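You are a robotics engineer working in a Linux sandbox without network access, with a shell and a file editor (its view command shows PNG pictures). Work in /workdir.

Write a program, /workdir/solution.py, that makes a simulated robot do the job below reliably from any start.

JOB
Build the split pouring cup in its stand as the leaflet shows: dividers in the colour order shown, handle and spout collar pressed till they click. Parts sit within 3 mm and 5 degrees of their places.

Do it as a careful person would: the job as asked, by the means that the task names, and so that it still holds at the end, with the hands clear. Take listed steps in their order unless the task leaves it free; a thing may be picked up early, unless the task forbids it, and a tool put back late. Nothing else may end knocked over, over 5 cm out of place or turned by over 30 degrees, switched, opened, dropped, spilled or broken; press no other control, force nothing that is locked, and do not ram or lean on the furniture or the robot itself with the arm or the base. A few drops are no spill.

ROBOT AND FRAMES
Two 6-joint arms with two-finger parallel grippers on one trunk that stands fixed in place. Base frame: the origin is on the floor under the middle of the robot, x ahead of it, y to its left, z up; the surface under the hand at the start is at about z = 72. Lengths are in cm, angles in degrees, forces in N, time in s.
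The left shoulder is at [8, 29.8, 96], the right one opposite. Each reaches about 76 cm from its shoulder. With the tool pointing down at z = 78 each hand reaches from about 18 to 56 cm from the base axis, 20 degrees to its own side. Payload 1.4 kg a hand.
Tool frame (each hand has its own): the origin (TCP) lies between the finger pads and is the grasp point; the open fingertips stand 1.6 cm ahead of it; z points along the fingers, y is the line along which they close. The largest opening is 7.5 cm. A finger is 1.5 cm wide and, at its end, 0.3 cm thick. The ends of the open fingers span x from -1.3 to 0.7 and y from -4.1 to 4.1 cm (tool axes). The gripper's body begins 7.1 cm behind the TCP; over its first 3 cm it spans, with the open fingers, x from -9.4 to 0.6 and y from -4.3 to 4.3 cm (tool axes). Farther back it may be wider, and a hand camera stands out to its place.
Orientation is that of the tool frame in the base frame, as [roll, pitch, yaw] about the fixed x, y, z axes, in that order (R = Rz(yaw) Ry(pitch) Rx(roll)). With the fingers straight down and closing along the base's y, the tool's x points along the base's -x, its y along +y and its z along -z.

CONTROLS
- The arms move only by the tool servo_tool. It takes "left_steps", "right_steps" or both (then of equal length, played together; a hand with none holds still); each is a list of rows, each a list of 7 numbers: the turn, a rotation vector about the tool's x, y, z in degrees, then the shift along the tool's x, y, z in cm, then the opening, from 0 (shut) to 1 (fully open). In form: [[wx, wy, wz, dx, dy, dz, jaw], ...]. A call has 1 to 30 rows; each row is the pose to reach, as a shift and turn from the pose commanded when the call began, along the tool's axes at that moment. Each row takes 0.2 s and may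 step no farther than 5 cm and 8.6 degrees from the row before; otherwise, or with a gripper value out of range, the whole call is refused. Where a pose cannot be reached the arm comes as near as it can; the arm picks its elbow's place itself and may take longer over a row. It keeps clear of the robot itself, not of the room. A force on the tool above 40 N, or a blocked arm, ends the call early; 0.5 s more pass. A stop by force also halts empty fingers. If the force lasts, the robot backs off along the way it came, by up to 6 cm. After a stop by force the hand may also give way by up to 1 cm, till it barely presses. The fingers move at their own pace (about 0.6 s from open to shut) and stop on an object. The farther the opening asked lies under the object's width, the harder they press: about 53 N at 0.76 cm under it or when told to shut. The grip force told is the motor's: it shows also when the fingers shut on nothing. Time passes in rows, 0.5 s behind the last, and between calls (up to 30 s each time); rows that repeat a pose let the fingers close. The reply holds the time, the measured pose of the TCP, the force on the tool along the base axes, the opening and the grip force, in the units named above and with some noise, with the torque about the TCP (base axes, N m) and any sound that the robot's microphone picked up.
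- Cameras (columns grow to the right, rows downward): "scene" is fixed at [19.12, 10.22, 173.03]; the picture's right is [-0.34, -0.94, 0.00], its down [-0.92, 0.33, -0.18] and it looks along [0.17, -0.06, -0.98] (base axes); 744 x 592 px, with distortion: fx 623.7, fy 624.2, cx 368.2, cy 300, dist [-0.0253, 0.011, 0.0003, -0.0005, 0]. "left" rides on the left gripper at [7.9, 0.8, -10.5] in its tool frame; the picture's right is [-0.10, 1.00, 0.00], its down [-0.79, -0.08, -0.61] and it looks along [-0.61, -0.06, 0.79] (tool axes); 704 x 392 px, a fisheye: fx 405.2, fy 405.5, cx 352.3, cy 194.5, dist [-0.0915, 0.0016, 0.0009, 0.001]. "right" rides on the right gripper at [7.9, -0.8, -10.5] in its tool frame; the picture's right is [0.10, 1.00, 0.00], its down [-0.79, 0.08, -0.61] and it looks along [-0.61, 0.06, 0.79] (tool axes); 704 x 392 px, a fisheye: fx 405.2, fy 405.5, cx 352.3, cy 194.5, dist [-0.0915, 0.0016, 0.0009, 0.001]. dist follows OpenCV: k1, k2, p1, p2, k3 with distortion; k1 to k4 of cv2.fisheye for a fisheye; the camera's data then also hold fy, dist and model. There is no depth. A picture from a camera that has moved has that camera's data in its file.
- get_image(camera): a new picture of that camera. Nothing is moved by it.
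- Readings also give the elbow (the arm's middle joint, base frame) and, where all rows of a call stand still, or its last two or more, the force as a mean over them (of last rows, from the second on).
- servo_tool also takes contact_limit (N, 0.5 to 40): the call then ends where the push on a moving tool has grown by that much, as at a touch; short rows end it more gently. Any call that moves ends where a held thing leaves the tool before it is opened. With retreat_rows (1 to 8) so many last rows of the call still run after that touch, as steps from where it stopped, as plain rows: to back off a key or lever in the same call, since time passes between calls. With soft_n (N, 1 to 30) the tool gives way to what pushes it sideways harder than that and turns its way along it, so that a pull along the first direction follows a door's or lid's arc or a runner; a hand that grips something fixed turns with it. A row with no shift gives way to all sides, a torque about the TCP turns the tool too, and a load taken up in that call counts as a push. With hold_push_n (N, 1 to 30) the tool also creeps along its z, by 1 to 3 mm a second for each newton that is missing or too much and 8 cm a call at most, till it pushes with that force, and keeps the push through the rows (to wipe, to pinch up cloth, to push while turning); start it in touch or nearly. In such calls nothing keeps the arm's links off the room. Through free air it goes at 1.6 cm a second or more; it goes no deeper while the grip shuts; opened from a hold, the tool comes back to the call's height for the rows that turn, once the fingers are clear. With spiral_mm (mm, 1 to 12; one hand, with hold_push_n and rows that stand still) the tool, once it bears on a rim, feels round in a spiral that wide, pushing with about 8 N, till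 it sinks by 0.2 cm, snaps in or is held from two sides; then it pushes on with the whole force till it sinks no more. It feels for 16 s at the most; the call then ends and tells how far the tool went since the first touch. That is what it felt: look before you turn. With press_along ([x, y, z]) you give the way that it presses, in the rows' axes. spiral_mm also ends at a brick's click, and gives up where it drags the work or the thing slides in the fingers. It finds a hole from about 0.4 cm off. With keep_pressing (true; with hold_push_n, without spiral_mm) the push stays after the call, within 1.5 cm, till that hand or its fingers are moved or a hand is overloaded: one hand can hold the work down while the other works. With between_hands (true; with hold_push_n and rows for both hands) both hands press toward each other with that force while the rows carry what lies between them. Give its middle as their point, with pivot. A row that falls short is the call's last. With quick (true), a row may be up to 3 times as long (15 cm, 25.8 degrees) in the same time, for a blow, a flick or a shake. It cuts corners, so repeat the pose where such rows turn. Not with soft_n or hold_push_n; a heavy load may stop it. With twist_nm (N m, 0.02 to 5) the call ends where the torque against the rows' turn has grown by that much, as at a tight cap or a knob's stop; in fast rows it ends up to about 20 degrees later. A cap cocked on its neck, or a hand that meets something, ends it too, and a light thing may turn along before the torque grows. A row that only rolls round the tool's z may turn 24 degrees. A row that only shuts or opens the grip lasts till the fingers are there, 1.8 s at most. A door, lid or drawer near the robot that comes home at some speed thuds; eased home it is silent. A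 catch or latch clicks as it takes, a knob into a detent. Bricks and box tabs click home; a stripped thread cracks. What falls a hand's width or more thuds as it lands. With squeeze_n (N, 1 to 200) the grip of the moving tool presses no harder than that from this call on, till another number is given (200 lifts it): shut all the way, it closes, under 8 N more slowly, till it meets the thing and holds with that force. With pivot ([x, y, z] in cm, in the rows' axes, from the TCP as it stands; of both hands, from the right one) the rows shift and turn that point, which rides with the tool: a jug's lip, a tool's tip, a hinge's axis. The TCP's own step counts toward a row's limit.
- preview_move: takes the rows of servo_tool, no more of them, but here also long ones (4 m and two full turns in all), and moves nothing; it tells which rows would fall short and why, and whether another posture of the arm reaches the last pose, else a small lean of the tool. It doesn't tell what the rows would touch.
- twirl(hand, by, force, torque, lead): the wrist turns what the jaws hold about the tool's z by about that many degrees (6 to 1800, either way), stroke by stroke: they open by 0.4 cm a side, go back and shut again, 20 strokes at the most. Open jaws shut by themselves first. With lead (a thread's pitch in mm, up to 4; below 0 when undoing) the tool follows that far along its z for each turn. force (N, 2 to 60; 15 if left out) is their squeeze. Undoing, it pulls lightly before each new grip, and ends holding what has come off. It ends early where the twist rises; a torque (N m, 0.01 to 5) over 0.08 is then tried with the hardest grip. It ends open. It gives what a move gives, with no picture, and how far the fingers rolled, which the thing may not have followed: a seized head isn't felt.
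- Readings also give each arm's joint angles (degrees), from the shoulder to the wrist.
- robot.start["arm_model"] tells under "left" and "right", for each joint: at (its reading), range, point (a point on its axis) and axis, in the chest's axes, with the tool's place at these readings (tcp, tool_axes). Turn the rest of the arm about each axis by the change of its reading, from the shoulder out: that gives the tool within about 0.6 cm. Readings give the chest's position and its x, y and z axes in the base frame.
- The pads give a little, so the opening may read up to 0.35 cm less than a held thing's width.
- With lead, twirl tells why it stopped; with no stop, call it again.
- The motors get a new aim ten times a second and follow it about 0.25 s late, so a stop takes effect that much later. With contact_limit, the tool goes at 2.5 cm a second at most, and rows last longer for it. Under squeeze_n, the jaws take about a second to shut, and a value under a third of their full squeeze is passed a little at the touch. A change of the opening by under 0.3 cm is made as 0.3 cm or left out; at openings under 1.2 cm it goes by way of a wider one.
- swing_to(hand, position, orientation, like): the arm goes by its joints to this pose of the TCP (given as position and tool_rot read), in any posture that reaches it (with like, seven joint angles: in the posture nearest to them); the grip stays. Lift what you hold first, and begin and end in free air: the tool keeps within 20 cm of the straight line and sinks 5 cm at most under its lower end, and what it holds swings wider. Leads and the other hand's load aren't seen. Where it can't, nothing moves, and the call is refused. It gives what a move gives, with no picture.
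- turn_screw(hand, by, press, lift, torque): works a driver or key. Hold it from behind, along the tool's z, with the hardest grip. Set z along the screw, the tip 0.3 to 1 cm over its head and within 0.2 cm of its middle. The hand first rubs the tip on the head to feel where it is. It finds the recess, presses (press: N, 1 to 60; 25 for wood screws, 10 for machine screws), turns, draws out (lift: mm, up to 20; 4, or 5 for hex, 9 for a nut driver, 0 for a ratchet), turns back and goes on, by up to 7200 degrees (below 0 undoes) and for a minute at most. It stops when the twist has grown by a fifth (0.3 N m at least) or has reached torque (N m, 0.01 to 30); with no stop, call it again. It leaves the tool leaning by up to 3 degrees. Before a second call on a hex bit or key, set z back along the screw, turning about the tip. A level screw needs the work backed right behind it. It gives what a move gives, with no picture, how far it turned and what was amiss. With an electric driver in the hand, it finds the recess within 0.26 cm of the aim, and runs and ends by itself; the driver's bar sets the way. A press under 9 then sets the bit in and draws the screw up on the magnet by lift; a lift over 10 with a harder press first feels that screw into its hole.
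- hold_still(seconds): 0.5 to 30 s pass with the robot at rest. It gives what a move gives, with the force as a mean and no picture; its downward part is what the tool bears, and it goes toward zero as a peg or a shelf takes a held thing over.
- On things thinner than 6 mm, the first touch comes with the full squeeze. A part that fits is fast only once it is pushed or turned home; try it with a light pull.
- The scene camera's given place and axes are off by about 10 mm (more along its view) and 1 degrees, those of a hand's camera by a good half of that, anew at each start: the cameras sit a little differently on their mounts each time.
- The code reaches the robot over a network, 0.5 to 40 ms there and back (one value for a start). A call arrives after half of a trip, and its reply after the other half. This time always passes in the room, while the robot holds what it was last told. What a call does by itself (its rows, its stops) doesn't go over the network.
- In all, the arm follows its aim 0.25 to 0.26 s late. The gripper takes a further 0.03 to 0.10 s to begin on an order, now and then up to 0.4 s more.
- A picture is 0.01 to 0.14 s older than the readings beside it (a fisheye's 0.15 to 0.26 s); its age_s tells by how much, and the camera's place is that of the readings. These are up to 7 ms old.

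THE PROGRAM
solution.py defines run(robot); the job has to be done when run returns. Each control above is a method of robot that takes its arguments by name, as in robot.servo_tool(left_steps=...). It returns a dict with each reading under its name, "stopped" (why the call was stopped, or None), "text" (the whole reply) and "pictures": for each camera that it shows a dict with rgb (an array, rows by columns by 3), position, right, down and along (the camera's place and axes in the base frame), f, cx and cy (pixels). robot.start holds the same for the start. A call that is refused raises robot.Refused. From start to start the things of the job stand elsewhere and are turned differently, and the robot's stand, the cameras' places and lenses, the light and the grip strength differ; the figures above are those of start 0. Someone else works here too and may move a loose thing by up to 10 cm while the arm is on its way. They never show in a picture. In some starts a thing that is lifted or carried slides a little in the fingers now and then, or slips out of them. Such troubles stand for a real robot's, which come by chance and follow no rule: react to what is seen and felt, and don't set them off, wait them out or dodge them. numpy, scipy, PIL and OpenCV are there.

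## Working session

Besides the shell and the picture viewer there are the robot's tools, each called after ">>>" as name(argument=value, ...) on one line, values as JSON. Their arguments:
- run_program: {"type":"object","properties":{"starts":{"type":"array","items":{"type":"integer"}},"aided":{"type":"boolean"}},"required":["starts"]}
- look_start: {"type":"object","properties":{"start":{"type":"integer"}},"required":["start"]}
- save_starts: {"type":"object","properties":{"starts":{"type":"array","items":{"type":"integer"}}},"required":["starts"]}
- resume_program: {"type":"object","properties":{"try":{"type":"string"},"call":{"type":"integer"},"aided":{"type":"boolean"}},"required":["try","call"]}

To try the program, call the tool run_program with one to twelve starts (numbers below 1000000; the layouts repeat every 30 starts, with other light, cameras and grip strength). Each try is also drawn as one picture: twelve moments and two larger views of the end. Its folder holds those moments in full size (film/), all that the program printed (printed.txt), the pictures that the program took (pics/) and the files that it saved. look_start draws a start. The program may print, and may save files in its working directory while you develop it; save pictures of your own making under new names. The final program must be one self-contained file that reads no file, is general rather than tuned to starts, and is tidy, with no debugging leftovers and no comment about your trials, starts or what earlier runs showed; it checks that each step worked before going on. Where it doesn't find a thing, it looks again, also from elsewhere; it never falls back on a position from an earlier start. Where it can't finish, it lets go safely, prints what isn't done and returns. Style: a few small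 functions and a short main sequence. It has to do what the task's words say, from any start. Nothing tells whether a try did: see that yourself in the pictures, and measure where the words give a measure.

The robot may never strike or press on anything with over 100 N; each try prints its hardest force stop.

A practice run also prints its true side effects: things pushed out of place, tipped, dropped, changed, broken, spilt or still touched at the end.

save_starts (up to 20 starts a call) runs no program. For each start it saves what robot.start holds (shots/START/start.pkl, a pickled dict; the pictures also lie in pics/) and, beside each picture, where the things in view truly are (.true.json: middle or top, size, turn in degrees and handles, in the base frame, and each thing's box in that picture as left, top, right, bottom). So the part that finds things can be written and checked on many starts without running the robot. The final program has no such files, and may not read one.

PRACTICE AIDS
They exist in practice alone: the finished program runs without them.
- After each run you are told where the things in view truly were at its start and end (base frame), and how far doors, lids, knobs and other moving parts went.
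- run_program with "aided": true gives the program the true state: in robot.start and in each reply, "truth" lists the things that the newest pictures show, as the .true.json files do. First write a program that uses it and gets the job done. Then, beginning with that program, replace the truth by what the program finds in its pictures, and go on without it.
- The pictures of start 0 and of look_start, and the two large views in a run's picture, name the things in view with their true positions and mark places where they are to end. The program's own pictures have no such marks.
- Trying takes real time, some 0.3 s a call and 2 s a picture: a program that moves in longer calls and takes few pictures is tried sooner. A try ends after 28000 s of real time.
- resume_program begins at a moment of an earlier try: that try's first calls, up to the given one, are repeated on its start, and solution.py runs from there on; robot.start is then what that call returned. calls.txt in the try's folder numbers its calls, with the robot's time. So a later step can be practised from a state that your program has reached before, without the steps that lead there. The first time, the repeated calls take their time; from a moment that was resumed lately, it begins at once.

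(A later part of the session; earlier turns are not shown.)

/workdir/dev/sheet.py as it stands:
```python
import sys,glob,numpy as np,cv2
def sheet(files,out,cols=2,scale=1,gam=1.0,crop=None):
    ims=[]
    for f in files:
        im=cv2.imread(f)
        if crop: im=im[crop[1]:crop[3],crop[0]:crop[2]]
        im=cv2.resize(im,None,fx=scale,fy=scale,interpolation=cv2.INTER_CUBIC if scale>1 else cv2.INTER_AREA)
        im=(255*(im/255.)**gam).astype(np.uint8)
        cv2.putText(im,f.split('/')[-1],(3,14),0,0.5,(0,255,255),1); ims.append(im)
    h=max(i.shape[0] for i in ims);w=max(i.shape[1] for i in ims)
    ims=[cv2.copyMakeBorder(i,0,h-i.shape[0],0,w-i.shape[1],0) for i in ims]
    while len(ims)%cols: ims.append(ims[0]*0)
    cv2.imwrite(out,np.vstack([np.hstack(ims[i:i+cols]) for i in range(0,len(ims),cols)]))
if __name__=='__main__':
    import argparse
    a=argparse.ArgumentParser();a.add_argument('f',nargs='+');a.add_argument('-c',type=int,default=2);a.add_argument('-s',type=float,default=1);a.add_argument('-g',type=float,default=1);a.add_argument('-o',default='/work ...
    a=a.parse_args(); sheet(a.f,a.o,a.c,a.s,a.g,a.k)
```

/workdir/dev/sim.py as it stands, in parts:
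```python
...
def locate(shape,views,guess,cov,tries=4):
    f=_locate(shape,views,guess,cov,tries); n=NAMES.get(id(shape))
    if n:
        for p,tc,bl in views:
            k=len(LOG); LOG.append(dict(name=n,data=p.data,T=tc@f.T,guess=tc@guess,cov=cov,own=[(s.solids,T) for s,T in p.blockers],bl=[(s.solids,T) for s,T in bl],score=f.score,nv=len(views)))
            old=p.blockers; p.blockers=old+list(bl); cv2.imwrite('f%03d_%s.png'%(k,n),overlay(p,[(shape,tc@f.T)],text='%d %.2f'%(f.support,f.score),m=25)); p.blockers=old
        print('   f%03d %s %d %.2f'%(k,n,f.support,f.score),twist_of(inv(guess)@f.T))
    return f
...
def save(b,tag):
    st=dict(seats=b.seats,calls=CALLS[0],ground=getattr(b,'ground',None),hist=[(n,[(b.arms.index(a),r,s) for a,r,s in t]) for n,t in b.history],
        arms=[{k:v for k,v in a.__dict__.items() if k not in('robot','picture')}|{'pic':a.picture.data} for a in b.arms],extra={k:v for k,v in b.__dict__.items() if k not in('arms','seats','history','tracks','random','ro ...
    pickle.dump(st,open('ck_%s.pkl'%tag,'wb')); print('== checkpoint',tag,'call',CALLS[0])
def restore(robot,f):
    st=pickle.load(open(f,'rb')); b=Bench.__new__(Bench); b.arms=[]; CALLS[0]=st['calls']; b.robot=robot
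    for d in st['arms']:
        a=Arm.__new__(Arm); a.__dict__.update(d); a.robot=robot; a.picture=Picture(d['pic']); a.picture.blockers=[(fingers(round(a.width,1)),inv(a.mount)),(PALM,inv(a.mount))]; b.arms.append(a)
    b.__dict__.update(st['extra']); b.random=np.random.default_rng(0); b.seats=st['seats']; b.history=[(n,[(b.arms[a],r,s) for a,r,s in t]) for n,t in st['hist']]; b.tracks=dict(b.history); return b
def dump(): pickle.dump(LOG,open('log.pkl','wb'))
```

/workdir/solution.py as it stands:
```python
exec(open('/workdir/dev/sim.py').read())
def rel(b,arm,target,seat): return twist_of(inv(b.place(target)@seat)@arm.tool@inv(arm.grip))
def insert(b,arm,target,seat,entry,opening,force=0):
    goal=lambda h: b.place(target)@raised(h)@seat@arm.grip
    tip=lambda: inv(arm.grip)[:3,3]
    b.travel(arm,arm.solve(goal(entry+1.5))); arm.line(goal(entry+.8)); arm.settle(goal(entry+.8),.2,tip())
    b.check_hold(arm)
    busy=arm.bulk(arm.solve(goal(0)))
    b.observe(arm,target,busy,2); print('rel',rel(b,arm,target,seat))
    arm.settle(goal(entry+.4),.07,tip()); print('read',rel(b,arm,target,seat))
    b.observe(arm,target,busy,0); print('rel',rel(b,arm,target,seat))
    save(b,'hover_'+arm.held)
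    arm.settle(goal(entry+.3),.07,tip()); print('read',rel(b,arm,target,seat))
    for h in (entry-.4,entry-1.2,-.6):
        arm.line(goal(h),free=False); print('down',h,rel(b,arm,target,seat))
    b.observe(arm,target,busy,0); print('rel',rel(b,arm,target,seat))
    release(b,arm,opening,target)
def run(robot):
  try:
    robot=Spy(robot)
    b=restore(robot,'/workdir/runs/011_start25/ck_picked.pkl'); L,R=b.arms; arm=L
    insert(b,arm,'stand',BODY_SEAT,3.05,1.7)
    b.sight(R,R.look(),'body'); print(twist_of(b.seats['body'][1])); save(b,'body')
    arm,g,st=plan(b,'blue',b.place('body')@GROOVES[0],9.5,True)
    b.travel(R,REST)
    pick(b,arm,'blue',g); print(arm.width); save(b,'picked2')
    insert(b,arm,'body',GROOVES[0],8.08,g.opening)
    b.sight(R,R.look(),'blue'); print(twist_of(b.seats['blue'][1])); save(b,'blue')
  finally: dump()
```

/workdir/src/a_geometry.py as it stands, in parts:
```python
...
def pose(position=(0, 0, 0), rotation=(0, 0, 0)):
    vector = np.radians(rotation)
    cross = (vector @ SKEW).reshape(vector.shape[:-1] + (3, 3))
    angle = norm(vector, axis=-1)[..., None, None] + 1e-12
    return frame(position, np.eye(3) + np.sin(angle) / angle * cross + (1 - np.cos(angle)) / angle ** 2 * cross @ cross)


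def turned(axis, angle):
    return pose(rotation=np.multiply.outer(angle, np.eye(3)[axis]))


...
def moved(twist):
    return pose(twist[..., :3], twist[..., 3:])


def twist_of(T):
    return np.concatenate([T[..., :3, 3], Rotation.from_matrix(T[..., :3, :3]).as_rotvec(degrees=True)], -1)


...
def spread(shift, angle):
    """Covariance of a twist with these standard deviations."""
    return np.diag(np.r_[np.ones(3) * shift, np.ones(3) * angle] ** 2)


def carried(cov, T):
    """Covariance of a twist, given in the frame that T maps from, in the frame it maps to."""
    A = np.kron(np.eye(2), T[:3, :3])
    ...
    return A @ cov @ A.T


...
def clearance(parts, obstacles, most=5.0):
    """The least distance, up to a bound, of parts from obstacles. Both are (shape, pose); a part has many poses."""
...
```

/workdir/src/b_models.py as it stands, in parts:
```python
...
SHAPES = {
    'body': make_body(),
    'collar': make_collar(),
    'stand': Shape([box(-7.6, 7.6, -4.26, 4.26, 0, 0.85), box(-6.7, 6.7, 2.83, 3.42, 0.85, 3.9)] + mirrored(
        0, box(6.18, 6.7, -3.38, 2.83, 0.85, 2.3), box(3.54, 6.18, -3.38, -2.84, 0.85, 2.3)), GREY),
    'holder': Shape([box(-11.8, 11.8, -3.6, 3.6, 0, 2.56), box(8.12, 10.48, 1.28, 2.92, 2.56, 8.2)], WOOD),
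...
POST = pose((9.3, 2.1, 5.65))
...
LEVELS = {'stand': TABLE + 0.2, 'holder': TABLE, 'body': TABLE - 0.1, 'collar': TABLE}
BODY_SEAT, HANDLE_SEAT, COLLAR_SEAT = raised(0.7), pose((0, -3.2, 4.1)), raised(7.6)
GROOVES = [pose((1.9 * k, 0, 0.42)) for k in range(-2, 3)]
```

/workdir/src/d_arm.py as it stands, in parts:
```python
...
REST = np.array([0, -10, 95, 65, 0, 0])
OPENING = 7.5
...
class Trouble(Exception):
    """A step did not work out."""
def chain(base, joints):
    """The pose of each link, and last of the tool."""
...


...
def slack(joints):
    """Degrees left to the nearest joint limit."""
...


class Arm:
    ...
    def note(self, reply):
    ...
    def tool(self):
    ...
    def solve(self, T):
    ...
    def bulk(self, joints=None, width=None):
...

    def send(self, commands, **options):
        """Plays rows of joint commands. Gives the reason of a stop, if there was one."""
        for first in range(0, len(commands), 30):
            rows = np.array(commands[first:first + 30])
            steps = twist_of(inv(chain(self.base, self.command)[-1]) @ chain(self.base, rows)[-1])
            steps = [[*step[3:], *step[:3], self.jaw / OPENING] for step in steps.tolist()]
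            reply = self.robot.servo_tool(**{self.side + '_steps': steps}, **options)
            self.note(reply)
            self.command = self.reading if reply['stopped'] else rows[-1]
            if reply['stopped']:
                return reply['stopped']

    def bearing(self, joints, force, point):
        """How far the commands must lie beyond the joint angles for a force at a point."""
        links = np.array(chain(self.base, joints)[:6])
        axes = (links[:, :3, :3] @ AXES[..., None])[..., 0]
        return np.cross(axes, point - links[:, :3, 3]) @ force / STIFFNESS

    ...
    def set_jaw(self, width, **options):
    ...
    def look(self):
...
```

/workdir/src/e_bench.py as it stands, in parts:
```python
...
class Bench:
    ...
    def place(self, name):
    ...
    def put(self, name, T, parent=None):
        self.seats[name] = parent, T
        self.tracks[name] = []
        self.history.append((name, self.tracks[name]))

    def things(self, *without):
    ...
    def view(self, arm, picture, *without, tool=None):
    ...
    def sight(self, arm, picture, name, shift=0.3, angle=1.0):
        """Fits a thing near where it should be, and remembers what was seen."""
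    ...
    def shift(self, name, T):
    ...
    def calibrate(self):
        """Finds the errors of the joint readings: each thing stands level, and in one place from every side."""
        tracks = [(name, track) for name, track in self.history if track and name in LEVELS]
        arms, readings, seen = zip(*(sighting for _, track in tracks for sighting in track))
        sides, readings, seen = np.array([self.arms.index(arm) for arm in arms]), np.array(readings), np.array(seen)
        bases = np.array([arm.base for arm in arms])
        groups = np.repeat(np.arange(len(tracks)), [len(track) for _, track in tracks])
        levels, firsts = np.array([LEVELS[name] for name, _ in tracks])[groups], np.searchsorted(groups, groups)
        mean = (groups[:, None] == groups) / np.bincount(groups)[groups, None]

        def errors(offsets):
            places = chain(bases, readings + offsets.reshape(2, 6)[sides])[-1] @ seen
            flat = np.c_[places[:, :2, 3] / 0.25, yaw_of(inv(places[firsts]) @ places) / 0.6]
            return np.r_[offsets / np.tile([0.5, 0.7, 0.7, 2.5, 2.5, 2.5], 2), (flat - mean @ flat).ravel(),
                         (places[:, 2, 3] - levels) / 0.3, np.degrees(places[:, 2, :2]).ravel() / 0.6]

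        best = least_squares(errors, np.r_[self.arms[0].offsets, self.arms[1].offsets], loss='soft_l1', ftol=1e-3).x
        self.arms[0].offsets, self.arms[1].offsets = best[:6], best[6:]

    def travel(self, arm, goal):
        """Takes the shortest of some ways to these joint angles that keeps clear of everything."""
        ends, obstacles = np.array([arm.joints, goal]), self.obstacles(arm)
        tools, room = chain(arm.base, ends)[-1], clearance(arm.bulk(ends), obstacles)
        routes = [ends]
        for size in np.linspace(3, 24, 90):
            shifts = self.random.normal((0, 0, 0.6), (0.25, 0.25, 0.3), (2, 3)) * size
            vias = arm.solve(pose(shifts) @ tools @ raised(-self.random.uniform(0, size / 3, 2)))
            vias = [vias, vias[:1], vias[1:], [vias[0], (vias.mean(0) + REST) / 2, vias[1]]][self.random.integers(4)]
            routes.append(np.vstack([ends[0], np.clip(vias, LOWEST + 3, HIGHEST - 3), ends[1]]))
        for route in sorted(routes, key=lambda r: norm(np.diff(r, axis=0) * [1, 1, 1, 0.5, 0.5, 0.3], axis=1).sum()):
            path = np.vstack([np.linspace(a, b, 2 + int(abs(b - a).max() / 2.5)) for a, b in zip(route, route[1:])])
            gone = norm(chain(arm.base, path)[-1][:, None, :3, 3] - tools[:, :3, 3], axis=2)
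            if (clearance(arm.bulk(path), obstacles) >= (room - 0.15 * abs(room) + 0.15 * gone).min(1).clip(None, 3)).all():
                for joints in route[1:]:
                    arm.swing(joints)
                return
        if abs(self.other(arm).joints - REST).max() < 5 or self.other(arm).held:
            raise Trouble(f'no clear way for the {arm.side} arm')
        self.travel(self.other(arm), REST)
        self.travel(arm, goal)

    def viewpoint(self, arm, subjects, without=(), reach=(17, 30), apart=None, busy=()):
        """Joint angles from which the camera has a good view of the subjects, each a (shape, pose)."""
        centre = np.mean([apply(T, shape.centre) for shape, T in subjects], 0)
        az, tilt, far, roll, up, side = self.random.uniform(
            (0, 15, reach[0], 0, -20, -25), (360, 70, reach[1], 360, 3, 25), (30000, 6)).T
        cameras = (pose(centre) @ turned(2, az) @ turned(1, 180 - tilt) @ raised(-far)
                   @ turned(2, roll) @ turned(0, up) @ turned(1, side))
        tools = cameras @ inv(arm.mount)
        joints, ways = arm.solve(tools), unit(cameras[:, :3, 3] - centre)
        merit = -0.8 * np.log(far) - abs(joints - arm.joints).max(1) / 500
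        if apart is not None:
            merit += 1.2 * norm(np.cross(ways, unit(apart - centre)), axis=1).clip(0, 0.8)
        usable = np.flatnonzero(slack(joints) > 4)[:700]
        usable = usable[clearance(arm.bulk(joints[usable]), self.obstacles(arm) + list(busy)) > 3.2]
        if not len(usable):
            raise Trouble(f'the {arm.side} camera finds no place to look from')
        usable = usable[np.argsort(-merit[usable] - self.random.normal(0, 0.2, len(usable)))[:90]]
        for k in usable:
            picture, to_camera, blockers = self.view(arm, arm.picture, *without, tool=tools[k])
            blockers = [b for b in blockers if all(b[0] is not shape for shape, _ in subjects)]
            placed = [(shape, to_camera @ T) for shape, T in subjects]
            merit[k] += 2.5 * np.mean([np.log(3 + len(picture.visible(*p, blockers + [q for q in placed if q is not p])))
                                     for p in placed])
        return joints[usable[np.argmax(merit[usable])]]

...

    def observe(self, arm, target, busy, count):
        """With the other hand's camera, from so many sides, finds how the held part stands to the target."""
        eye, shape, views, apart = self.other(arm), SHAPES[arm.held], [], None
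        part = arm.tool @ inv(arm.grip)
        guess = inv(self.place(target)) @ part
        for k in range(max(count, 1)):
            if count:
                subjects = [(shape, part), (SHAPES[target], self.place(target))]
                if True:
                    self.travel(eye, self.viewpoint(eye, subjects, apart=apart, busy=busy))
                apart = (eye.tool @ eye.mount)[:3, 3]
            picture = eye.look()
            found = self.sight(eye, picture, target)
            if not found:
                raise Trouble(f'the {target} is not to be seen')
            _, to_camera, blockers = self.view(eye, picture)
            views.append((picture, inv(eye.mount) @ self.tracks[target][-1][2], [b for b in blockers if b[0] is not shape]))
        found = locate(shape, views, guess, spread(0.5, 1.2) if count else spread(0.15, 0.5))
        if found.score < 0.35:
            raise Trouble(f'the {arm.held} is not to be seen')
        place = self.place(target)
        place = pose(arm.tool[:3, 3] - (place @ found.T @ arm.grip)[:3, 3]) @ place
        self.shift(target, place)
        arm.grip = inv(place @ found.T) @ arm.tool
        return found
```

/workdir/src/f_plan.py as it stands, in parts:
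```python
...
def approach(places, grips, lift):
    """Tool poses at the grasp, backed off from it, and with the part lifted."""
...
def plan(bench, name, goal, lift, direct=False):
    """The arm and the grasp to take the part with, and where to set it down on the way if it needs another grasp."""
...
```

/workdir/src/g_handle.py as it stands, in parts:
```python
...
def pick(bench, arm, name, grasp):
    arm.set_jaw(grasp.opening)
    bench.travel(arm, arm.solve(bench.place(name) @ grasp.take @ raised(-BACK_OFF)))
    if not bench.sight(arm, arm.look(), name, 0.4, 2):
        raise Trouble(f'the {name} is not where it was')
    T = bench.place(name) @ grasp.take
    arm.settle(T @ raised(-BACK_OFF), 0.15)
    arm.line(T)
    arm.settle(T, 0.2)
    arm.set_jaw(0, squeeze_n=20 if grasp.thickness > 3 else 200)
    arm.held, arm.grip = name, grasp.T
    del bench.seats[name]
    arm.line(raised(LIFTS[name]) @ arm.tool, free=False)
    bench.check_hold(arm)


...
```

View /workdir/v/a.png

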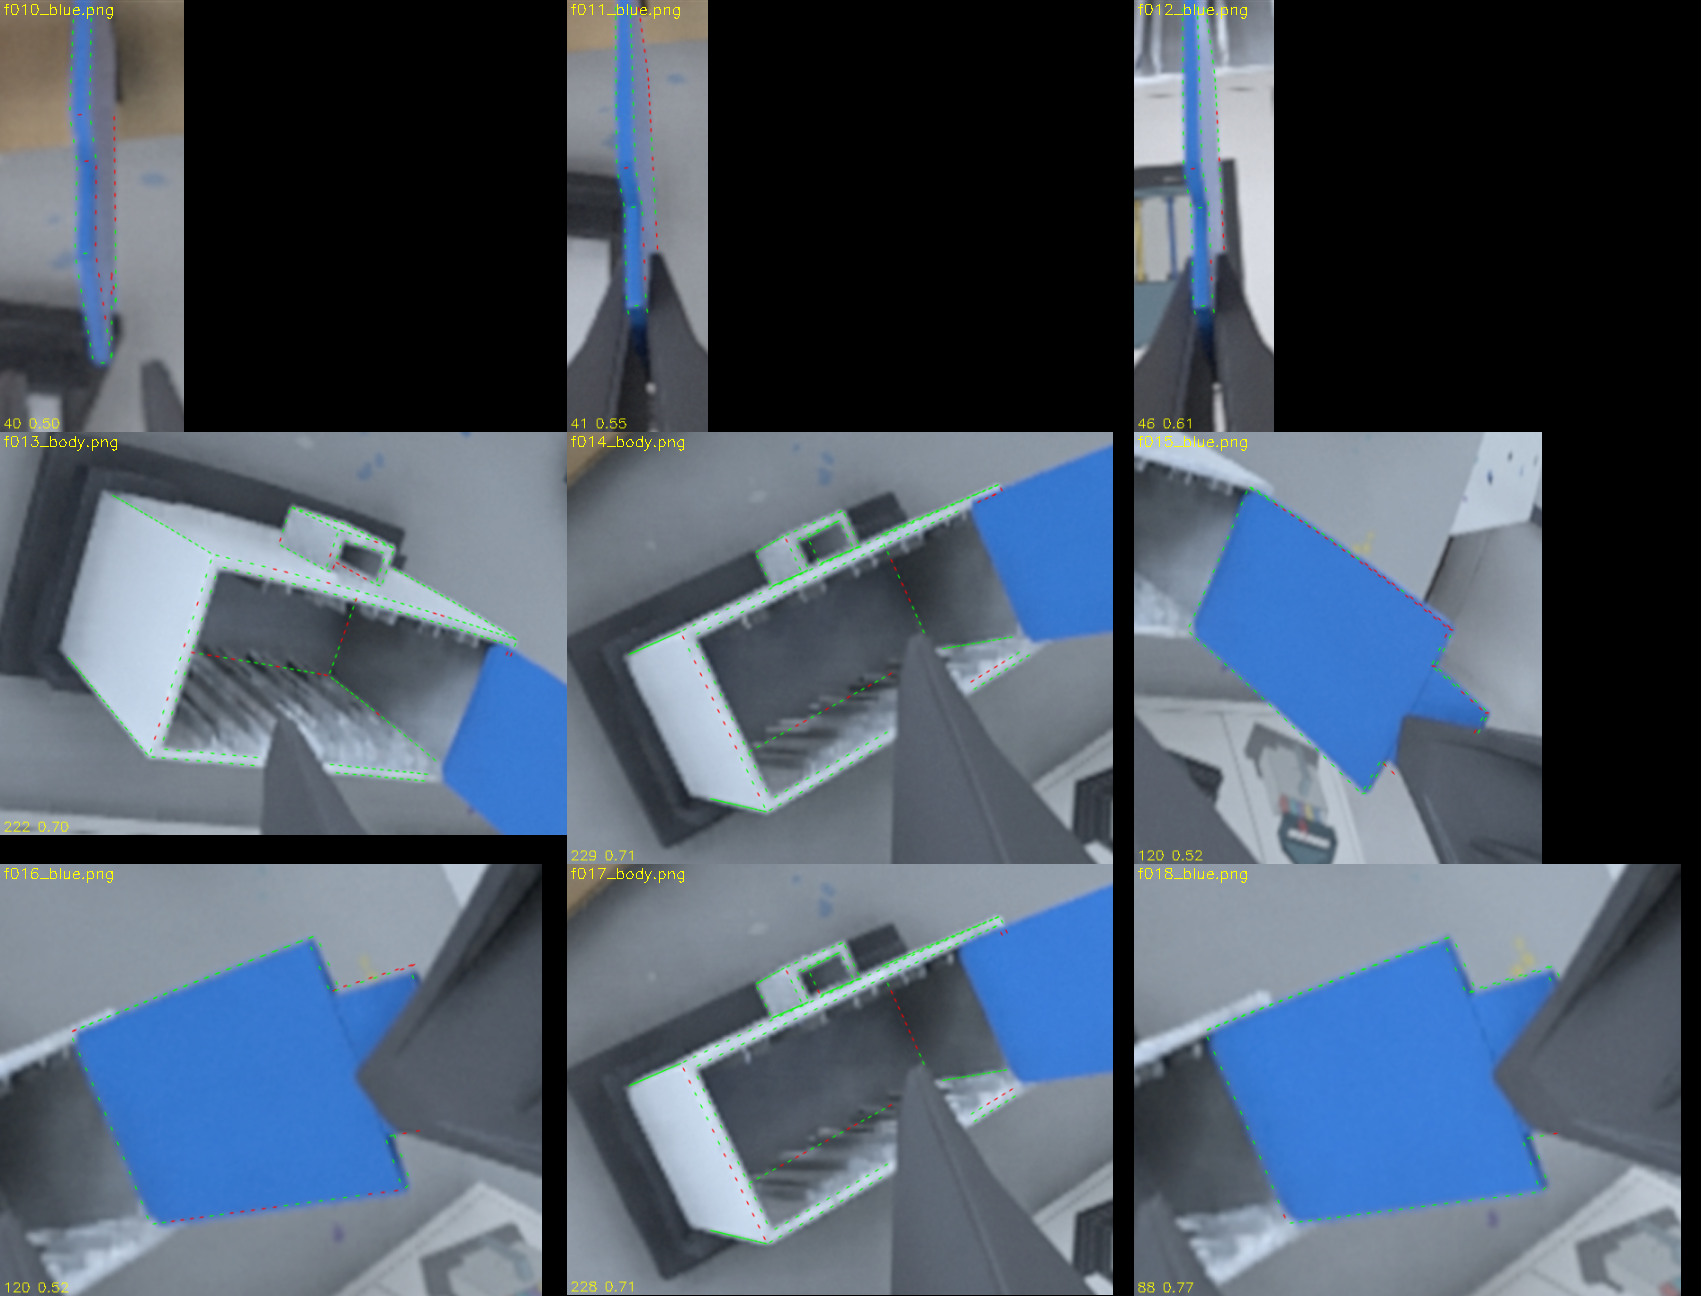

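```bash
cd /workdir; sed -i "s/LEVELS = .*/LEVELS = {'stand': TABLE + 0.3, 'holder': TABLE, 'body': TABLE, 'collar': TABLE}/; s/BODY_SEAT, HANDLE_SEAT, COLLAR_SEAT = raised(0.7)/BODY_SEAT, HANDLE_SEAT, COLLAR_SEAT = raised(0.85)/" src/b_models.py
python3 - <<'E'
s=open('/workdir/src/e_bench.py').read()
s=s.replace("""        self.history.append((name, self.tracks[name]))
""","""        if name in LEVELS and not parent:
            self.history.append((name, self.tracks[name]))
""").replace("if track and name in LEVELS]","if track]")
open('/workdir/src/e_bench.py','w').write(s)
s=open('/workdir/dev/sim.py').read()
s=s.replace("b.tracks=dict(b.history); return b","b.tracks={n:[] for n in b.seats}|dict(b.history); return b")
open('/workdir/dev/sim.py','w').write(s)
s=open('/workdir/solution.py').read()
a=s.index("    b=restore(robot")
s=s[:a]+"""    b=restore(robot,'/workdir/runs/012_start25/ck_blue.pkl'); L,R=b.arms; b.history=[h for h in b.history[:-2] if h[0] in LEVELS]; b.tracks['body']=[]
    for c,G in list(zip(('blue','yellow','purple','teal','red'),GROOVES))[1:]:
        arm,g,st=plan(b,c,b.place('body')@G,9.5,True)
        pick(b,arm,c,g)
        insert(b,arm,'body',G,8.08,g.opening); b.seats[c]='body',G
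    save(b,'dividers')
    b.travel(L,REST)
    for k in range(3):
        b.travel(R,b.viewpoint(R,[(SHAPES['handle'],b.place('handle'))],apart=(R.tool@R.mount)[:3,3],reach=(15,22))); b.sight(R,R.look(),'handle'); b.seats['handle']='holder',POST
    b.travel(R,REST)
    arm,g,st=plan(b,'handle',b.place('body')@HANDLE_SEAT,4.5,True)
    pick(b,arm,'handle',g); print(arm.width); save(b,'handle_picked')
    show(b)
  finally: dump()
def show(b):
    L,R=b.arms
    for yaw,roll in ((-40,0),(-10,45),(-70,50),(-30,-40)):
        T=pose((50,8,97))@turned(2,yaw)@turned(1,180-55)@turned(2,roll)
        if slack(L.solve(T))<3: print('skip'); continue
        b.travel(L,L.solve(T)); part=L.tool@inv(L.grip); sh=SHAPES[L.held]
        for k in range(2):
            b.travel(R,b.viewpoint(R,[(sh,part)],apart=(R.tool@R.mount)[:3,3],reach=(16,22)))
            p,tc,bl=b.view(R,R.look()); locate(sh,[(p,tc,[x for x in bl if x[0] is not sh])],part,spread(.5,1.5))
        b.travel(R,REST)
"""
s=s.replace("    save(b,'hover_'+arm.held)\n","")
open('/workdir/solution.py','w').write(s)
E
sed -i "s/(0, 15, reach\[0\], 0, -20, -25), (360, 70,/(0, 15, reach[0], 0, -20, -25), (360, 100,/" src/e_bench.py; tail -2 runs/012_start25/calls.txt
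```

```text
101 160.7 s servo_tool
102 160.8 s get_image
```

>>> resume_program(try="012_start25", call=102, aided=true)

```text
start 25: the program crashed; ended at 249 s after 70 calls; force stops 0; side effects: none; picture: runs/013_start25/film.png
truly, at the start (base frame, cm): split cup body middle [62.3, 11.1, 76.2], turned -75.0 degrees; blue divider middle [40.2, 13.1, 77.5], turned -116.0 degrees; yellow divider middle [37.1, 6.6, 77.5], turned -116.0 degrees; purple divider middle [35.6, 3.4, 77.5], turned -116.0 degrees; teal divider middle [41.8, 16.3, 77.5], turned -116.0 degrees; red divider middle [38.7, 9.8, 77.5], turned -116.0 degrees; cup handle middle [33.6, -0.9, 78.1], turned -116.0 degrees; spout collar middle [55.1, 26.3, 73.4], turned -56.0 degrees; divider holder middle [37.6, 7.5, 76.1], turned -116.0 degrees; cup stand middle [49.1, -1.0, 74.1], turned -135.0 degrees; yellow painting t-shirt middle [18.7, -33.5, 72.2], its own corners (two of the hem, then the upper outer ends) [[23.3, -61.6, 72.2], [46.8, -38.1, 72.2], [28.4, -7.5, 72.3], [-7.3, -43.2, 72.3]], the middle of its top edge [4.3, -19.2, 72.2], 100% lying open
truly, at the end (base frame, cm): split cup body middle [48.7, -0.6, 77.4], turned -135.0 degrees; blue divider middle [51.9, 1.5, 78.5], turned -135.0 degrees; yellow divider middle [50.6, 0.2, 78.6], turned -135.0 degrees; purple divider middle [35.5, 3.1, 77.5], turned -116.0 degrees; teal divider middle [41.8, 16.0, 77.5], turned -116.0 degrees; red divider middle [38.6, 9.6, 77.5], turned -116.0 degrees; cup handle middle [33.5, -1.1, 78.1], turned -116.0 degrees; spout collar middle [55.1, 26.3, 73.4], turned -56.0 degrees; divider holder middle [37.5, 7.3, 76.1], turned -116.0 degrees; cup stand middle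 [49.1, -1.0, 74.1], turned -135.0 degrees; split cup leaflet middle [70.8, -7.8, 85.3], turned -137.0 degrees; yellow painting t-shirt middle [18.7, -33.5, 72.2], its own corners (two of the hem, then the upper outer ends) [[23.3, -61.6, 72.2], [46.8, -38.1, 72.2], [28.4, -7.5, 72.3], [-7.3, -43.2, 72.3]], the middle of its top edge [4.3, -19.2, 72.2], 100% lying open
1   0.09  0.16  0.46  0.23 -0.07]
   f006 yellow 151 0.64 [-0.01 -0.13 -0.34 -0.46  1.24 -0.28]
rel [ 0.08 -0.16  8.16 -0.73  1.25 -0.35]
read [-0.08  0.08  8.78  0.23  0.12  0.07]
   f007 body 190 0.63 [ 0.35 -0.34  0.04  0.34  0.14 -0.04]
   f008 yellow 66 0.56 [-0.01  0.16  0.12 -0.02 -0.14  0.  ]
rel [-0.09  0.24  8.9   0.21 -0.02  0.07]
read [ 0.04 -0.01  8.38 -0.09 -0.01 -0.03]
down 7.68 [-0.03  0.05  7.91  0.01 -0.02 -0.03]
down 6.88 [-0.07 -0.01  6.91 -0.09 -0.01  0.07]
down -0.6 [ 0.15  0.12  0.06 -0.   -0.09  0.02]
   f009 body 158 0.59 [ 0.35 -0.19  0.03  0.1  -0.04 -0.16]
   f010 yellow 14 0.51 [-0.08 -0.    0.07  0.03 -0.18 -0.  ]
rel [ 0.07  0.12  0.12  0.03 -0.28  0.02]
   f011 purple 50 0.58 [ 0.04  0.5  -0.17  0.49  2.67 -0.26]
   <150> left hand out of reach, approached as far as the arm can: row 1 (row 1: the arm would meet the other arm; short by 0.5 cm and 1.0 degrees)
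   <160> left hand out of reach, approached as far as the arm can: row 2 (row 2: the arm would meet the other arm; short by 1.3 cm and 0.0 degrees)
   <166> left hand out of reach, approached as far as the arm can: row 4 (row 4: the arm would meet the other arm; short by 0.8 cm and 0.0 degrees)
   <170> left hand out of reach, approached as far as the arm can: row 3 (row 3: the arm would meet the other arm; short by 0.4 cm and 0.0 degrees)
Traceback (most recent call last):
  File "solution.py", line 23, in run
    pick(b,arm,c,g)
    ~~~~^^^^^^^^^^^
  File "/workdir/src/g_handle.py", line 15, in pick
    arm.line(raised(LIFTS[name]) @ arm.tool, free=False)
    ~~~~~~~~^^^^^^^^^^^^^^^^^^^^^^^^^^^^^^^^^^^^^^^^^^^^
  File "/workdir/src/d_arm.py", line 142, in line
    return self.follow(path, **options)
           ~~~~~~~~~~~^^^^^^^^^^^^^^^^^
  File "/workdir/src/d_arm.py", line 118, in follow
    stopped = self.send([*commands, commands[-1]], **options)
  File "/workdir/src/d_arm.py", line 102, in send
    reply = self.robot.servo_tool(**{self.side + '_steps': steps}, **options)
  File "<string>", line 32, in g
Refused: row 1 steps farther than a row can; nothing moved
```

```bash
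cd /workdir; head -20 runs/013_start25/printed.txt; python3 dev/sheet.py runs/013_start25/film/{06,07,09,11}*.png -c 2 -s 1.2 -g .8
```

```text
   f000 yellow 41 0.48 [ 0.08  0.53 -0.17  0.36  1.21 -1.27]
   f001 yellow 45 0.58 [ 0.09  0.02 -0.12 -0.19 -0.45  0.21]
   f002 yellow 44 0.61 [-0.01 -0.09 -0.16 -0.24  0.09 -0.06]
   f003 body 202 0.72 [ 0.09 -0.37  0.37  0.25  0.43  0.28]
   f004 body 197 0.65 [-0.1   0.09  0.16  0.46  0.23 -0.07]
   f006 yellow 151 0.64 [-0.01 -0.13 -0.34 -0.46  1.24 -0.28]
rel [ 0.08 -0.16  8.16 -0.73  1.25 -0.35]
read [-0.08  0.08  8.78  0.23  0.12  0.07]
   f007 body 190 0.63 [ 0.35 -0.34  0.04  0.34  0.14 -0.04]
   f008 yellow 66 0.56 [-0.01  0.16  0.12 -0.02 -0.14  0.  ]
rel [-0.09  0.24  8.9   0.21 -0.02  0.07]
read [ 0.04 -0.01  8.38 -0.09 -0.01 -0.03]
down 7.68 [-0.03  0.05  7.91  0.01 -0.02 -0.03]
down 6.88 [-0.07 -0.01  6.91 -0.09 -0.01  0.07]
down -0.6 [ 0.15  0.12  0.06 -0.   -0.09  0.02]
   f009 body 158 0.59 [ 0.35 -0.19  0.03  0.1  -0.04 -0.16]
   f010 yellow 14 0.51 [-0.08 -0.    0.07  0.03 -0.18 -0.  ]
rel [ 0.07  0.12  0.12  0.03 -0.28  0.02]
   f011 purple 50 0.58 [ 0.04  0.5  -0.17  0.49  2.67 -0.26]
   <150> left hand out of reach, approached as far as the arm can: row 1 (row 1: the arm would meet the other arm; short by 0.5 cm and 1.0 degrees)
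```

View /workdir/v/a.png

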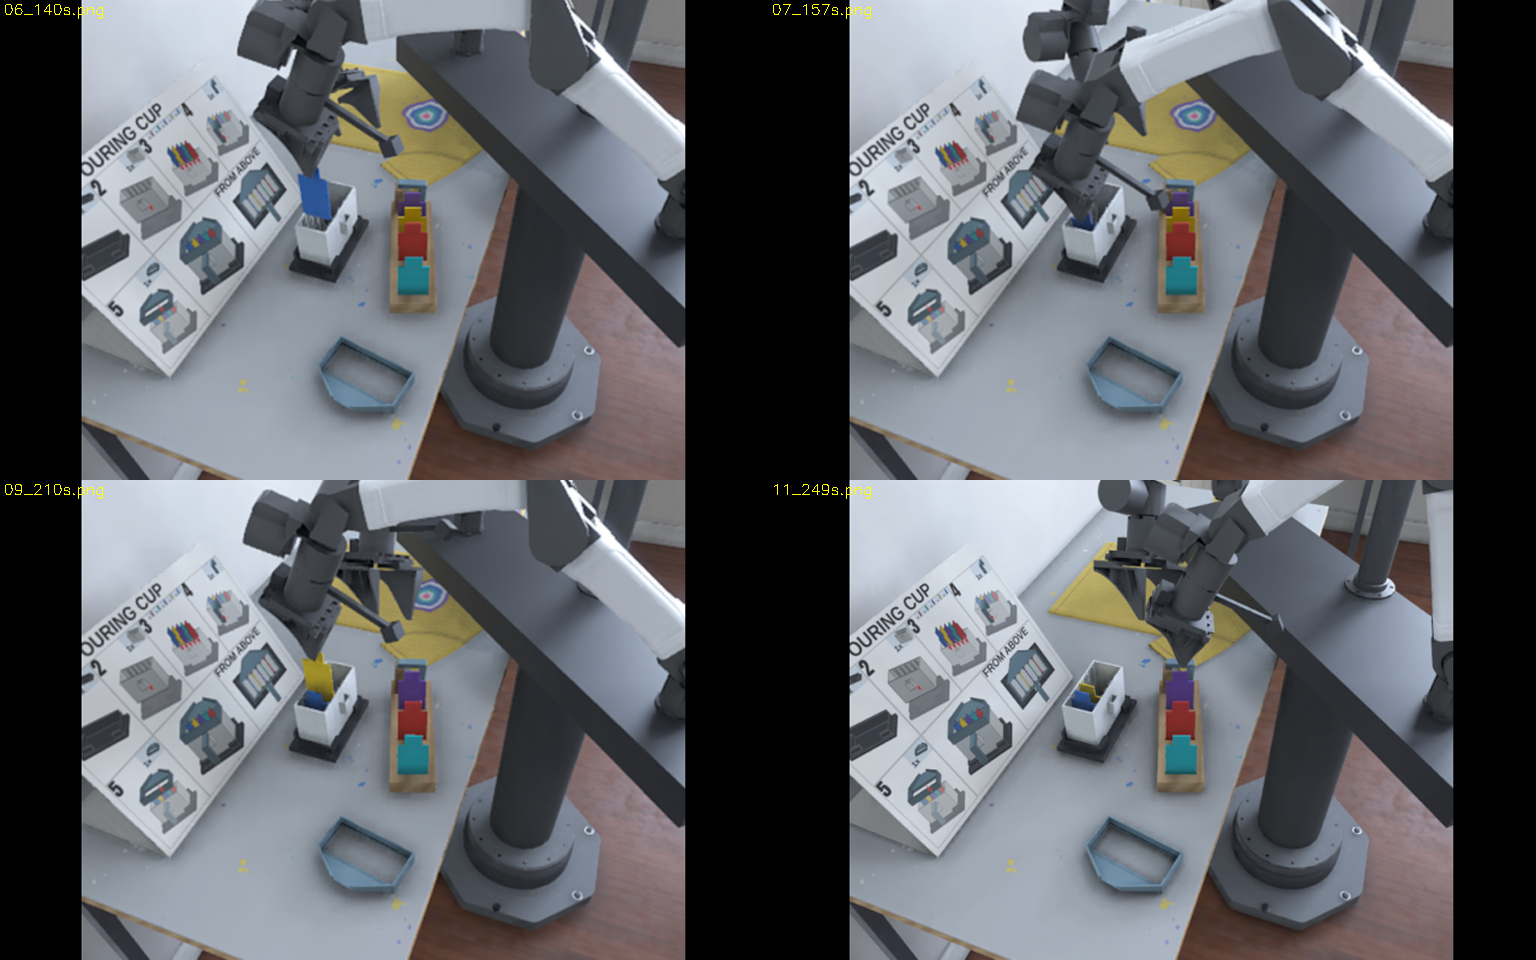

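```bash
cd /workdir; python3 - <<'E'
s=open('/workdir/src/d_arm.py').read()
a=s.index('    def send('); b=s.index('    def bearing(')
s=s[:a]+'''    def send(self, commands, **options):
        """Plays rows of joint commands. Gives the reason of a stop, if there was one."""
        ends = np.array([self.command, *commands])
        tools = chain(self.base, ends)[-1]
        counts = 1 + norm(twist_of(inv(tools[:-1]) @ tools[1:]) / [4.5, 4.5, 4.5, 8, 8, 8], axis=1).astype(int)
        commands = np.vstack([np.linspace(a, b, n + 1)[1:] for a, b, n in zip(ends, ends[1:], counts)])
        for rows in np.split(commands, range(30, len(commands), 30)):
            steps = twist_of(inv(chain(self.base, self.command)[-1]) @ chain(self.base, rows)[-1])
            steps = [[*step[3:], *step[:3], self.jaw / OPENING] for step in steps.tolist()]
            reply = self.robot.servo_tool(**{self.side + '_steps': steps}, **options)
            self.note(reply)
            stopped = reply['stopped'] or ('out of reach' if 'out of reach' in self.text else None)
            self.command = self.reading if stopped else rows[-1]
            if stopped:
                return stopped

'''+s[b:]
open('/workdir/src/d_arm.py','w').write(s)
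s=open('/workdir/src/e_bench.py').read()
s=s.replace('''    def travel(self, arm, goal):
        """Takes the shortest of some ways to these joint angles that keeps clear of everything."""
''','''    def make_room(self, arm, joints):
        """Sends the other arm to rest if it is near any of these sets of joint angles."""
        other = self.other(arm)
        if not other.held and clearance(arm.bulk(joints), other.bulk()).min() < 3 and abs(other.joints - REST).max() > 5:
            self.travel(other, REST)

    def travel(self, arm, goal):
        """Takes the shortest of some ways to these joint angles that keeps clear of everything."""
        if goal is not REST:
            self.make_room(arm, goal[None])
''')
a=s.index('    def observe(')
s=s[:a]+'''    def compare(self, arm, target, guess, cov):
        """From a picture of the other hand, the twist of the held part from its guessed pose on the target."""
        eye, shape = self.other(arm), SHAPES[arm.held]
        picture = eye.look()
        found = self.sight(eye, picture, target)
        if found:
            blockers = [b for b in self.view(eye, picture)[2] if b[0] is not shape]
            part = locate(shape, [(picture, inv(eye.mount) @ self.tracks[target][-1][2], blockers)], guess, cov)
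            if part.score > 0.3:
                return twist_of(inv(guess) @ part.T), part.cov + carried(found.cov, inv(part.T)) + spread(0.03, 0.2)

    def observe(self, arm, target, busy, count):
        """Watches from so many sides how the held part stands to the target, and corrects both poses."""
        eye, part, place = self.other(arm), arm.tool @ inv(arm.grip), self.place(target)
        guess, cov = inv(place) @ part, carried(spread(0.4, 0.8), arm.grip) if count else spread(0.1, 0.4)
        subjects, found, apart = [(SHAPES[arm.held], part), (SHAPES[target], place)], [(np.zeros(6), cov)], None
        for attempt in range(5):
            if count or attempt:
                self.travel(eye, self.viewpoint(eye, subjects, apart=apart, busy=busy))
            apart = (eye.tool @ eye.mount)[:3, 3]
            found += filter(None, [self.compare(arm, target, guess, 2 * cov)])
            if len(found) > max(count, 1):
                break
        else:
            raise Trouble(f'the {arm.held} is not to be seen over the {target}')
        relative = guess @ moved(np.linalg.solve(sum(inv(c) for _, c in found), sum(inv(c) @ x for x, c in found)))
        place = pose(arm.tool[:3, 3] - (place @ relative @ arm.grip)[:3, 3]) @ place
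        self.shift(target, place)
        arm.grip = inv(place @ relative) @ arm.tool
'''
open('/workdir/src/e_bench.py','w').write(s)
s=open('/workdir/src/g_handle.py').read()
s=s.replace("""    arm.set_jaw(grasp.opening)
    bench.travel""","""    arm.set_jaw(grasp.opening)
    bench.make_room(arm, arm.solve(approach(bench.place(name), grasp.take, LIFTS[name])))
    bench.travel""")
open('/workdir/src/g_handle.py','w').write(s)
s=open('/workdir/solution.py').read()
s=s.replace("    b.travel(arm,arm.solve(goal(entry+1.5)));","    b.make_room(arm,arm.solve(goal(np.array([0,entry/2,entry]))))\n    b.travel(arm,arm.solve(goal(entry+1.5)));")
s=s.replace("    b.observe(arm,target,busy,0); print('rel',rel(b,arm,target,seat))\n    release","    release")
open('/workdir/solution.py','w').write(s)
s=open('/workdir/dev/sim.py').read()
s=s.replace("        print('   f%03d","        if VERB[0]: print('   f%03d").replace("LOG=[];","LOG=[]; VERB=[1];")
open('/workdir/dev/sim.py','w').write(s)
E
```

```text
(no output)
```

>>> resume_program(try="012_start25", call=102, aided=true)

```text
start 25: the program crashed; ended at 466 s after 200 calls; force stops 0; side effects: sc handle is still touched; picture: runs/014_start25/film.png
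truly, at the start (base frame, cm): split cup body middle [62.3, 11.1, 76.2], turned -75.0 degrees; blue divider middle [40.2, 13.1, 77.5], turned -116.0 degrees; yellow divider middle [37.1, 6.6, 77.5], turned -116.0 degrees; purple divider middle [35.6, 3.4, 77.5], turned -116.0 degrees; teal divider middle [41.8, 16.3, 77.5], turned -116.0 degrees; red divider middle [38.7, 9.8, 77.5], turned -116.0 degrees; cup handle middle [33.6, -0.9, 78.1], turned -116.0 degrees; spout collar middle [55.1, 26.3, 73.4], turned -56.0 degrees; divider holder middle [37.6, 7.5, 76.1], turned -116.0 degrees; cup stand middle [49.1, -1.0, 74.1], turned -135.0 degrees; yellow painting t-shirt middle [18.7, -33.5, 72.2], its own corners (two of the hem, then the upper outer ends) [[23.3, -61.6, 72.2], [46.8, -38.1, 72.2], [28.4, -7.5, 72.3], [-7.3, -43.2, 72.3]], the middle of its top edge [4.3, -19.2, 72.2], 100% lying open
truly, at the end (base frame, cm): split cup body middle [48.8, -0.6, 77.4], turned -135.0 degrees; blue divider middle [52.0, 1.6, 78.5], turned -135.0 degrees; yellow divider middle [50.6, 0.3, 78.5], turned -135.0 degrees; purple divider middle [49.3, -1.1, 78.5], turned -135.0 degrees; teal divider middle [48.0, -2.4, 78.5], turned -135.0 degrees; red divider middle [46.6, -3.7, 78.5], turned -135.0 degrees; cup handle middle [53.8, 7.5, 94.4], turned -130.0 degrees; spout collar middle [55.1, 26.3, 73.4], turned -56.0 degrees; cup stand middle [49.1, -1.0, 74.1], turned -135.0 degrees; divider holder middle [37.3, 6.7, 76.1], turned -117.0 degrees; split cup leaflet middle [70.8, -7.8, 85.3], turned -137.0 degrees; yellow painting t-shirt middle [18.7, -33.5, 72.2], its own corners (two of the hem, then the upper outer ends) [[23.3, -61.6, 72.2], [46.8, -38.1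, 72.2], [28.4, -7.5, 72.3], [-7.3, -43.2, 72.3]], the middle of its top edge [4.3, -19.2, 72.2], 100% lying open
0.15]
rel [-0.04 -0.05  8.98 -0.4   0.2  -0.54]
read [ 0.04 -0.03  8.52 -0.02 -0.06 -0.06]
   f025 body 125 0.65 [ 0.34 -0.1  -0.05  0.75 -0.43  0.49]
   f026 teal 44 0.42 [ 0.05 -0.03  0.04 -0.53 -0.18  0.1 ]
rel [ 0.06 -0.06  8.54 -0.25 -0.17 -0.02]
read [-0.01 -0.14  8.28 -0.25 -0.08  0.02]
down 7.68 [ 0.1   0.07  7.82  0.25 -0.01 -0.14]
down 6.88 [-0.03  0.14  7.21  0.25  0.09  0.1 ]
down -0.6 [ 0.09  0.11  0.23  0.35 -0.01 -0.13]
   f027 red 27 0.31 [ 0.27  0.24  0.08  0.31  1.82 -2.42]
   f028 red 48 0.63 [ 0.07  0.4  -0.09  1.5  -0.47  0.02]
   f029 red 45 0.60 [ 0.01  0.24 -0.07  0.84  0.03  0.15]
   f030 body 154 0.68 [ 0.25 -0.38  0.14 -0.38 -0.18  0.55]
   f031 red 72 0.60 [ 0.07 -0.55 -0.35 -2.1   0.87 -1.44]
   f032 body 162 0.61 [-0.16  0.22  0.22  0.61  0.24 -0.19]
   f033 red 62 0.53 [-0.09 -0.34 -0.36 -1.47  1.13 -0.63]
rel [ 0.02 -0.41  8.22 -1.32  0.89 -0.68]
read [-0.05  0.03  8.45 -0.16  0.05 -0.01]
   f034 body 168 0.63 [ 0.29 -0.33  0.01  0.5   0.15  0.36]
   f035 red 62 0.54 [-0.01  0.08  0.01 -0.07  0.18  0.02]
rel [-0.04  0.08  8.47 -0.22  0.13 -0.01]
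read [-0.01 -0.04  8.37 -0.02 -0.05  0.01]
down 7.68 [ 0.09 -0.09  7.29 -0.22 -0.05 -0.09]
down 6.88 [-0.01 -0.09  6.83 -0.12 -0.05  0.01]
down -0.6 [ 0.21 -0.02  0.03  0.08 -0.05 -0.09]
== checkpoint dividers call 271
   f036 handle 77 0.55 [ 0.05  0.57 -0.13  2.8   1.19  0.43]
   f037 handle 56 0.33 [ 0.74  0.05  0.22  1.08 -1.22  0.82]
   f038 handle 58 0.44 [-0.06 -0.36 -0.4   2.32 -0.26 -0.05]
   f039 handle 64 0.46 [ 0.61  0.05  0.15  0.98 -0.3  -1.45]
   f040 handle 66 0.61 [ 0.04  0.36  0.09  8.72 -1.33  0.5 ]
1.5
== checkpoint handle_picked call 293
   f041 handle 102 0.60 [ 0.1   0.25  0.05 -1.29 -1.91 -0.28]
   f042 handle 95 0.53 [-0.52  0.42  0.1  -5.8  -0.68 -1.67]
Traceback (most recent call last):
  File "solution.py", line 32, in run
    show(b)
    ~~~~^^^
  File "solution.py", line 41, in show
    b.travel(R,b.viewpoint(R,[(sh,part)],apart=(R.tool@R.mount)[:3,3],reach=(16,22)))
               ~~~~~~~~~~~^^^^^^^^^^^^^^^^^^^^^^^^^^^^^^^^^^^^^^^^^^^^^^^^^^^^^^^^^^
  File "/workdir/src/e_bench.py", line 128, in viewpoint
    raise Trouble(f'the {arm.side} camera finds no place to look from')
<run_path>.Trouble: the right camera finds no place to look from
```

```bash
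cd /workdir; python3 dev/sheet.py runs/014_start25/f03[6-9]*.png runs/014_start25/f04*.png runs/014_start25/f027*.png runs/014_start25/f026*.png -c 3 -s .9
```

```text
(no output)
```

View /workdir/v/a.png

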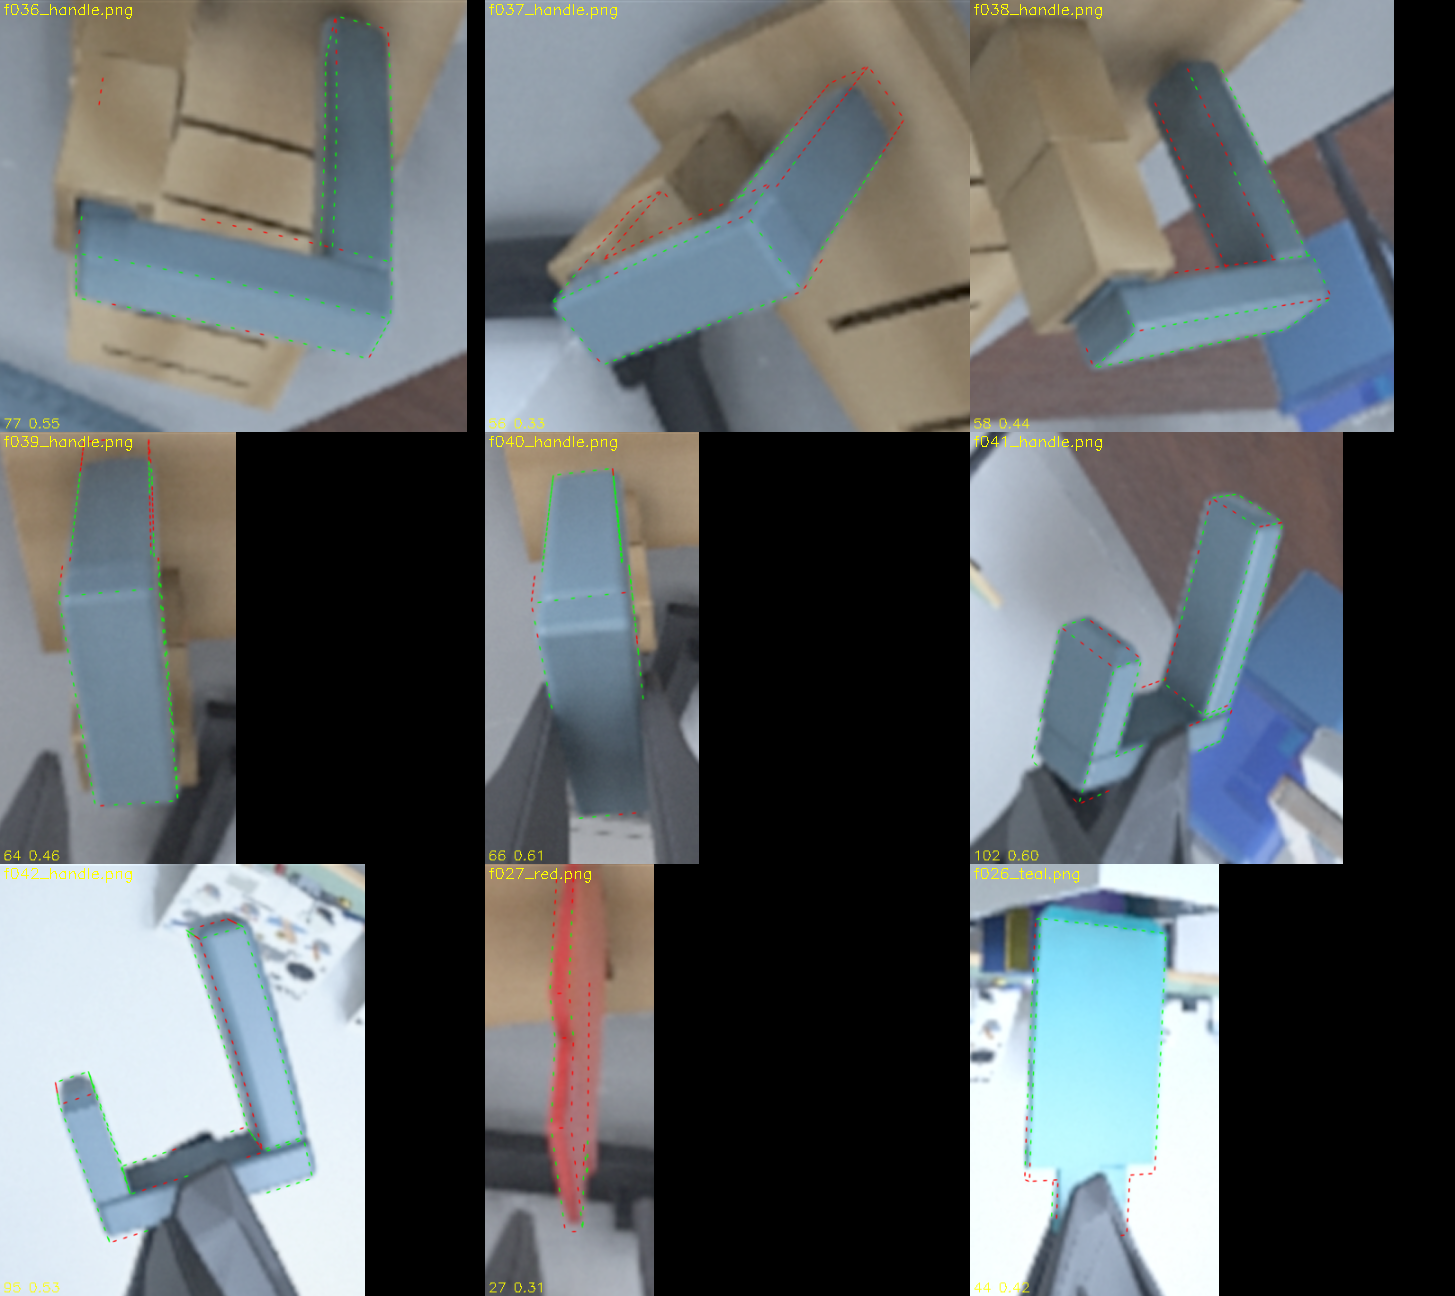

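```bash
cd /workdir; python3 - <<'E'
s=open('/workdir/solution.py').read()
a=s.index("    b=restore(robot")
s=s[:a]+"""    b=restore(robot,'/workdir/runs/014_start25/ck_handle_picked.pkl'); L,R=b.arms
    show(b)
  finally: dump()
def show(b):
    L,R=b.arms
    for yaw,roll,lean in ((-40,0,55),(-10,25,70),(-70,30,50),(-30,-50,60),(-50,80,50)):
      try:
        T=pose((50,5,95))@turned(2,yaw)@turned(1,180-lean)@turned(2,roll)
        if slack(L.solve(T))<3: print('skip'); continue
        b.travel(L,L.solve(T)); part=L.tool@inv(L.grip); sh=SHAPES[L.held]
        for k in range(3):
            b.travel(R,b.viewpoint(R,[(sh,part)],apart=(R.tool@R.mount)[:3,3],reach=(16,26)))
            p,tc,bl=b.view(R,R.look()); locate(sh,[(p,tc,[x for x in bl if x[0] is not sh])],part,spread(.5,1.5))
      except Trouble as e: print(e)
"""
open('/workdir/solution.py','w').write(s)
E
```

```text
(no output)
```

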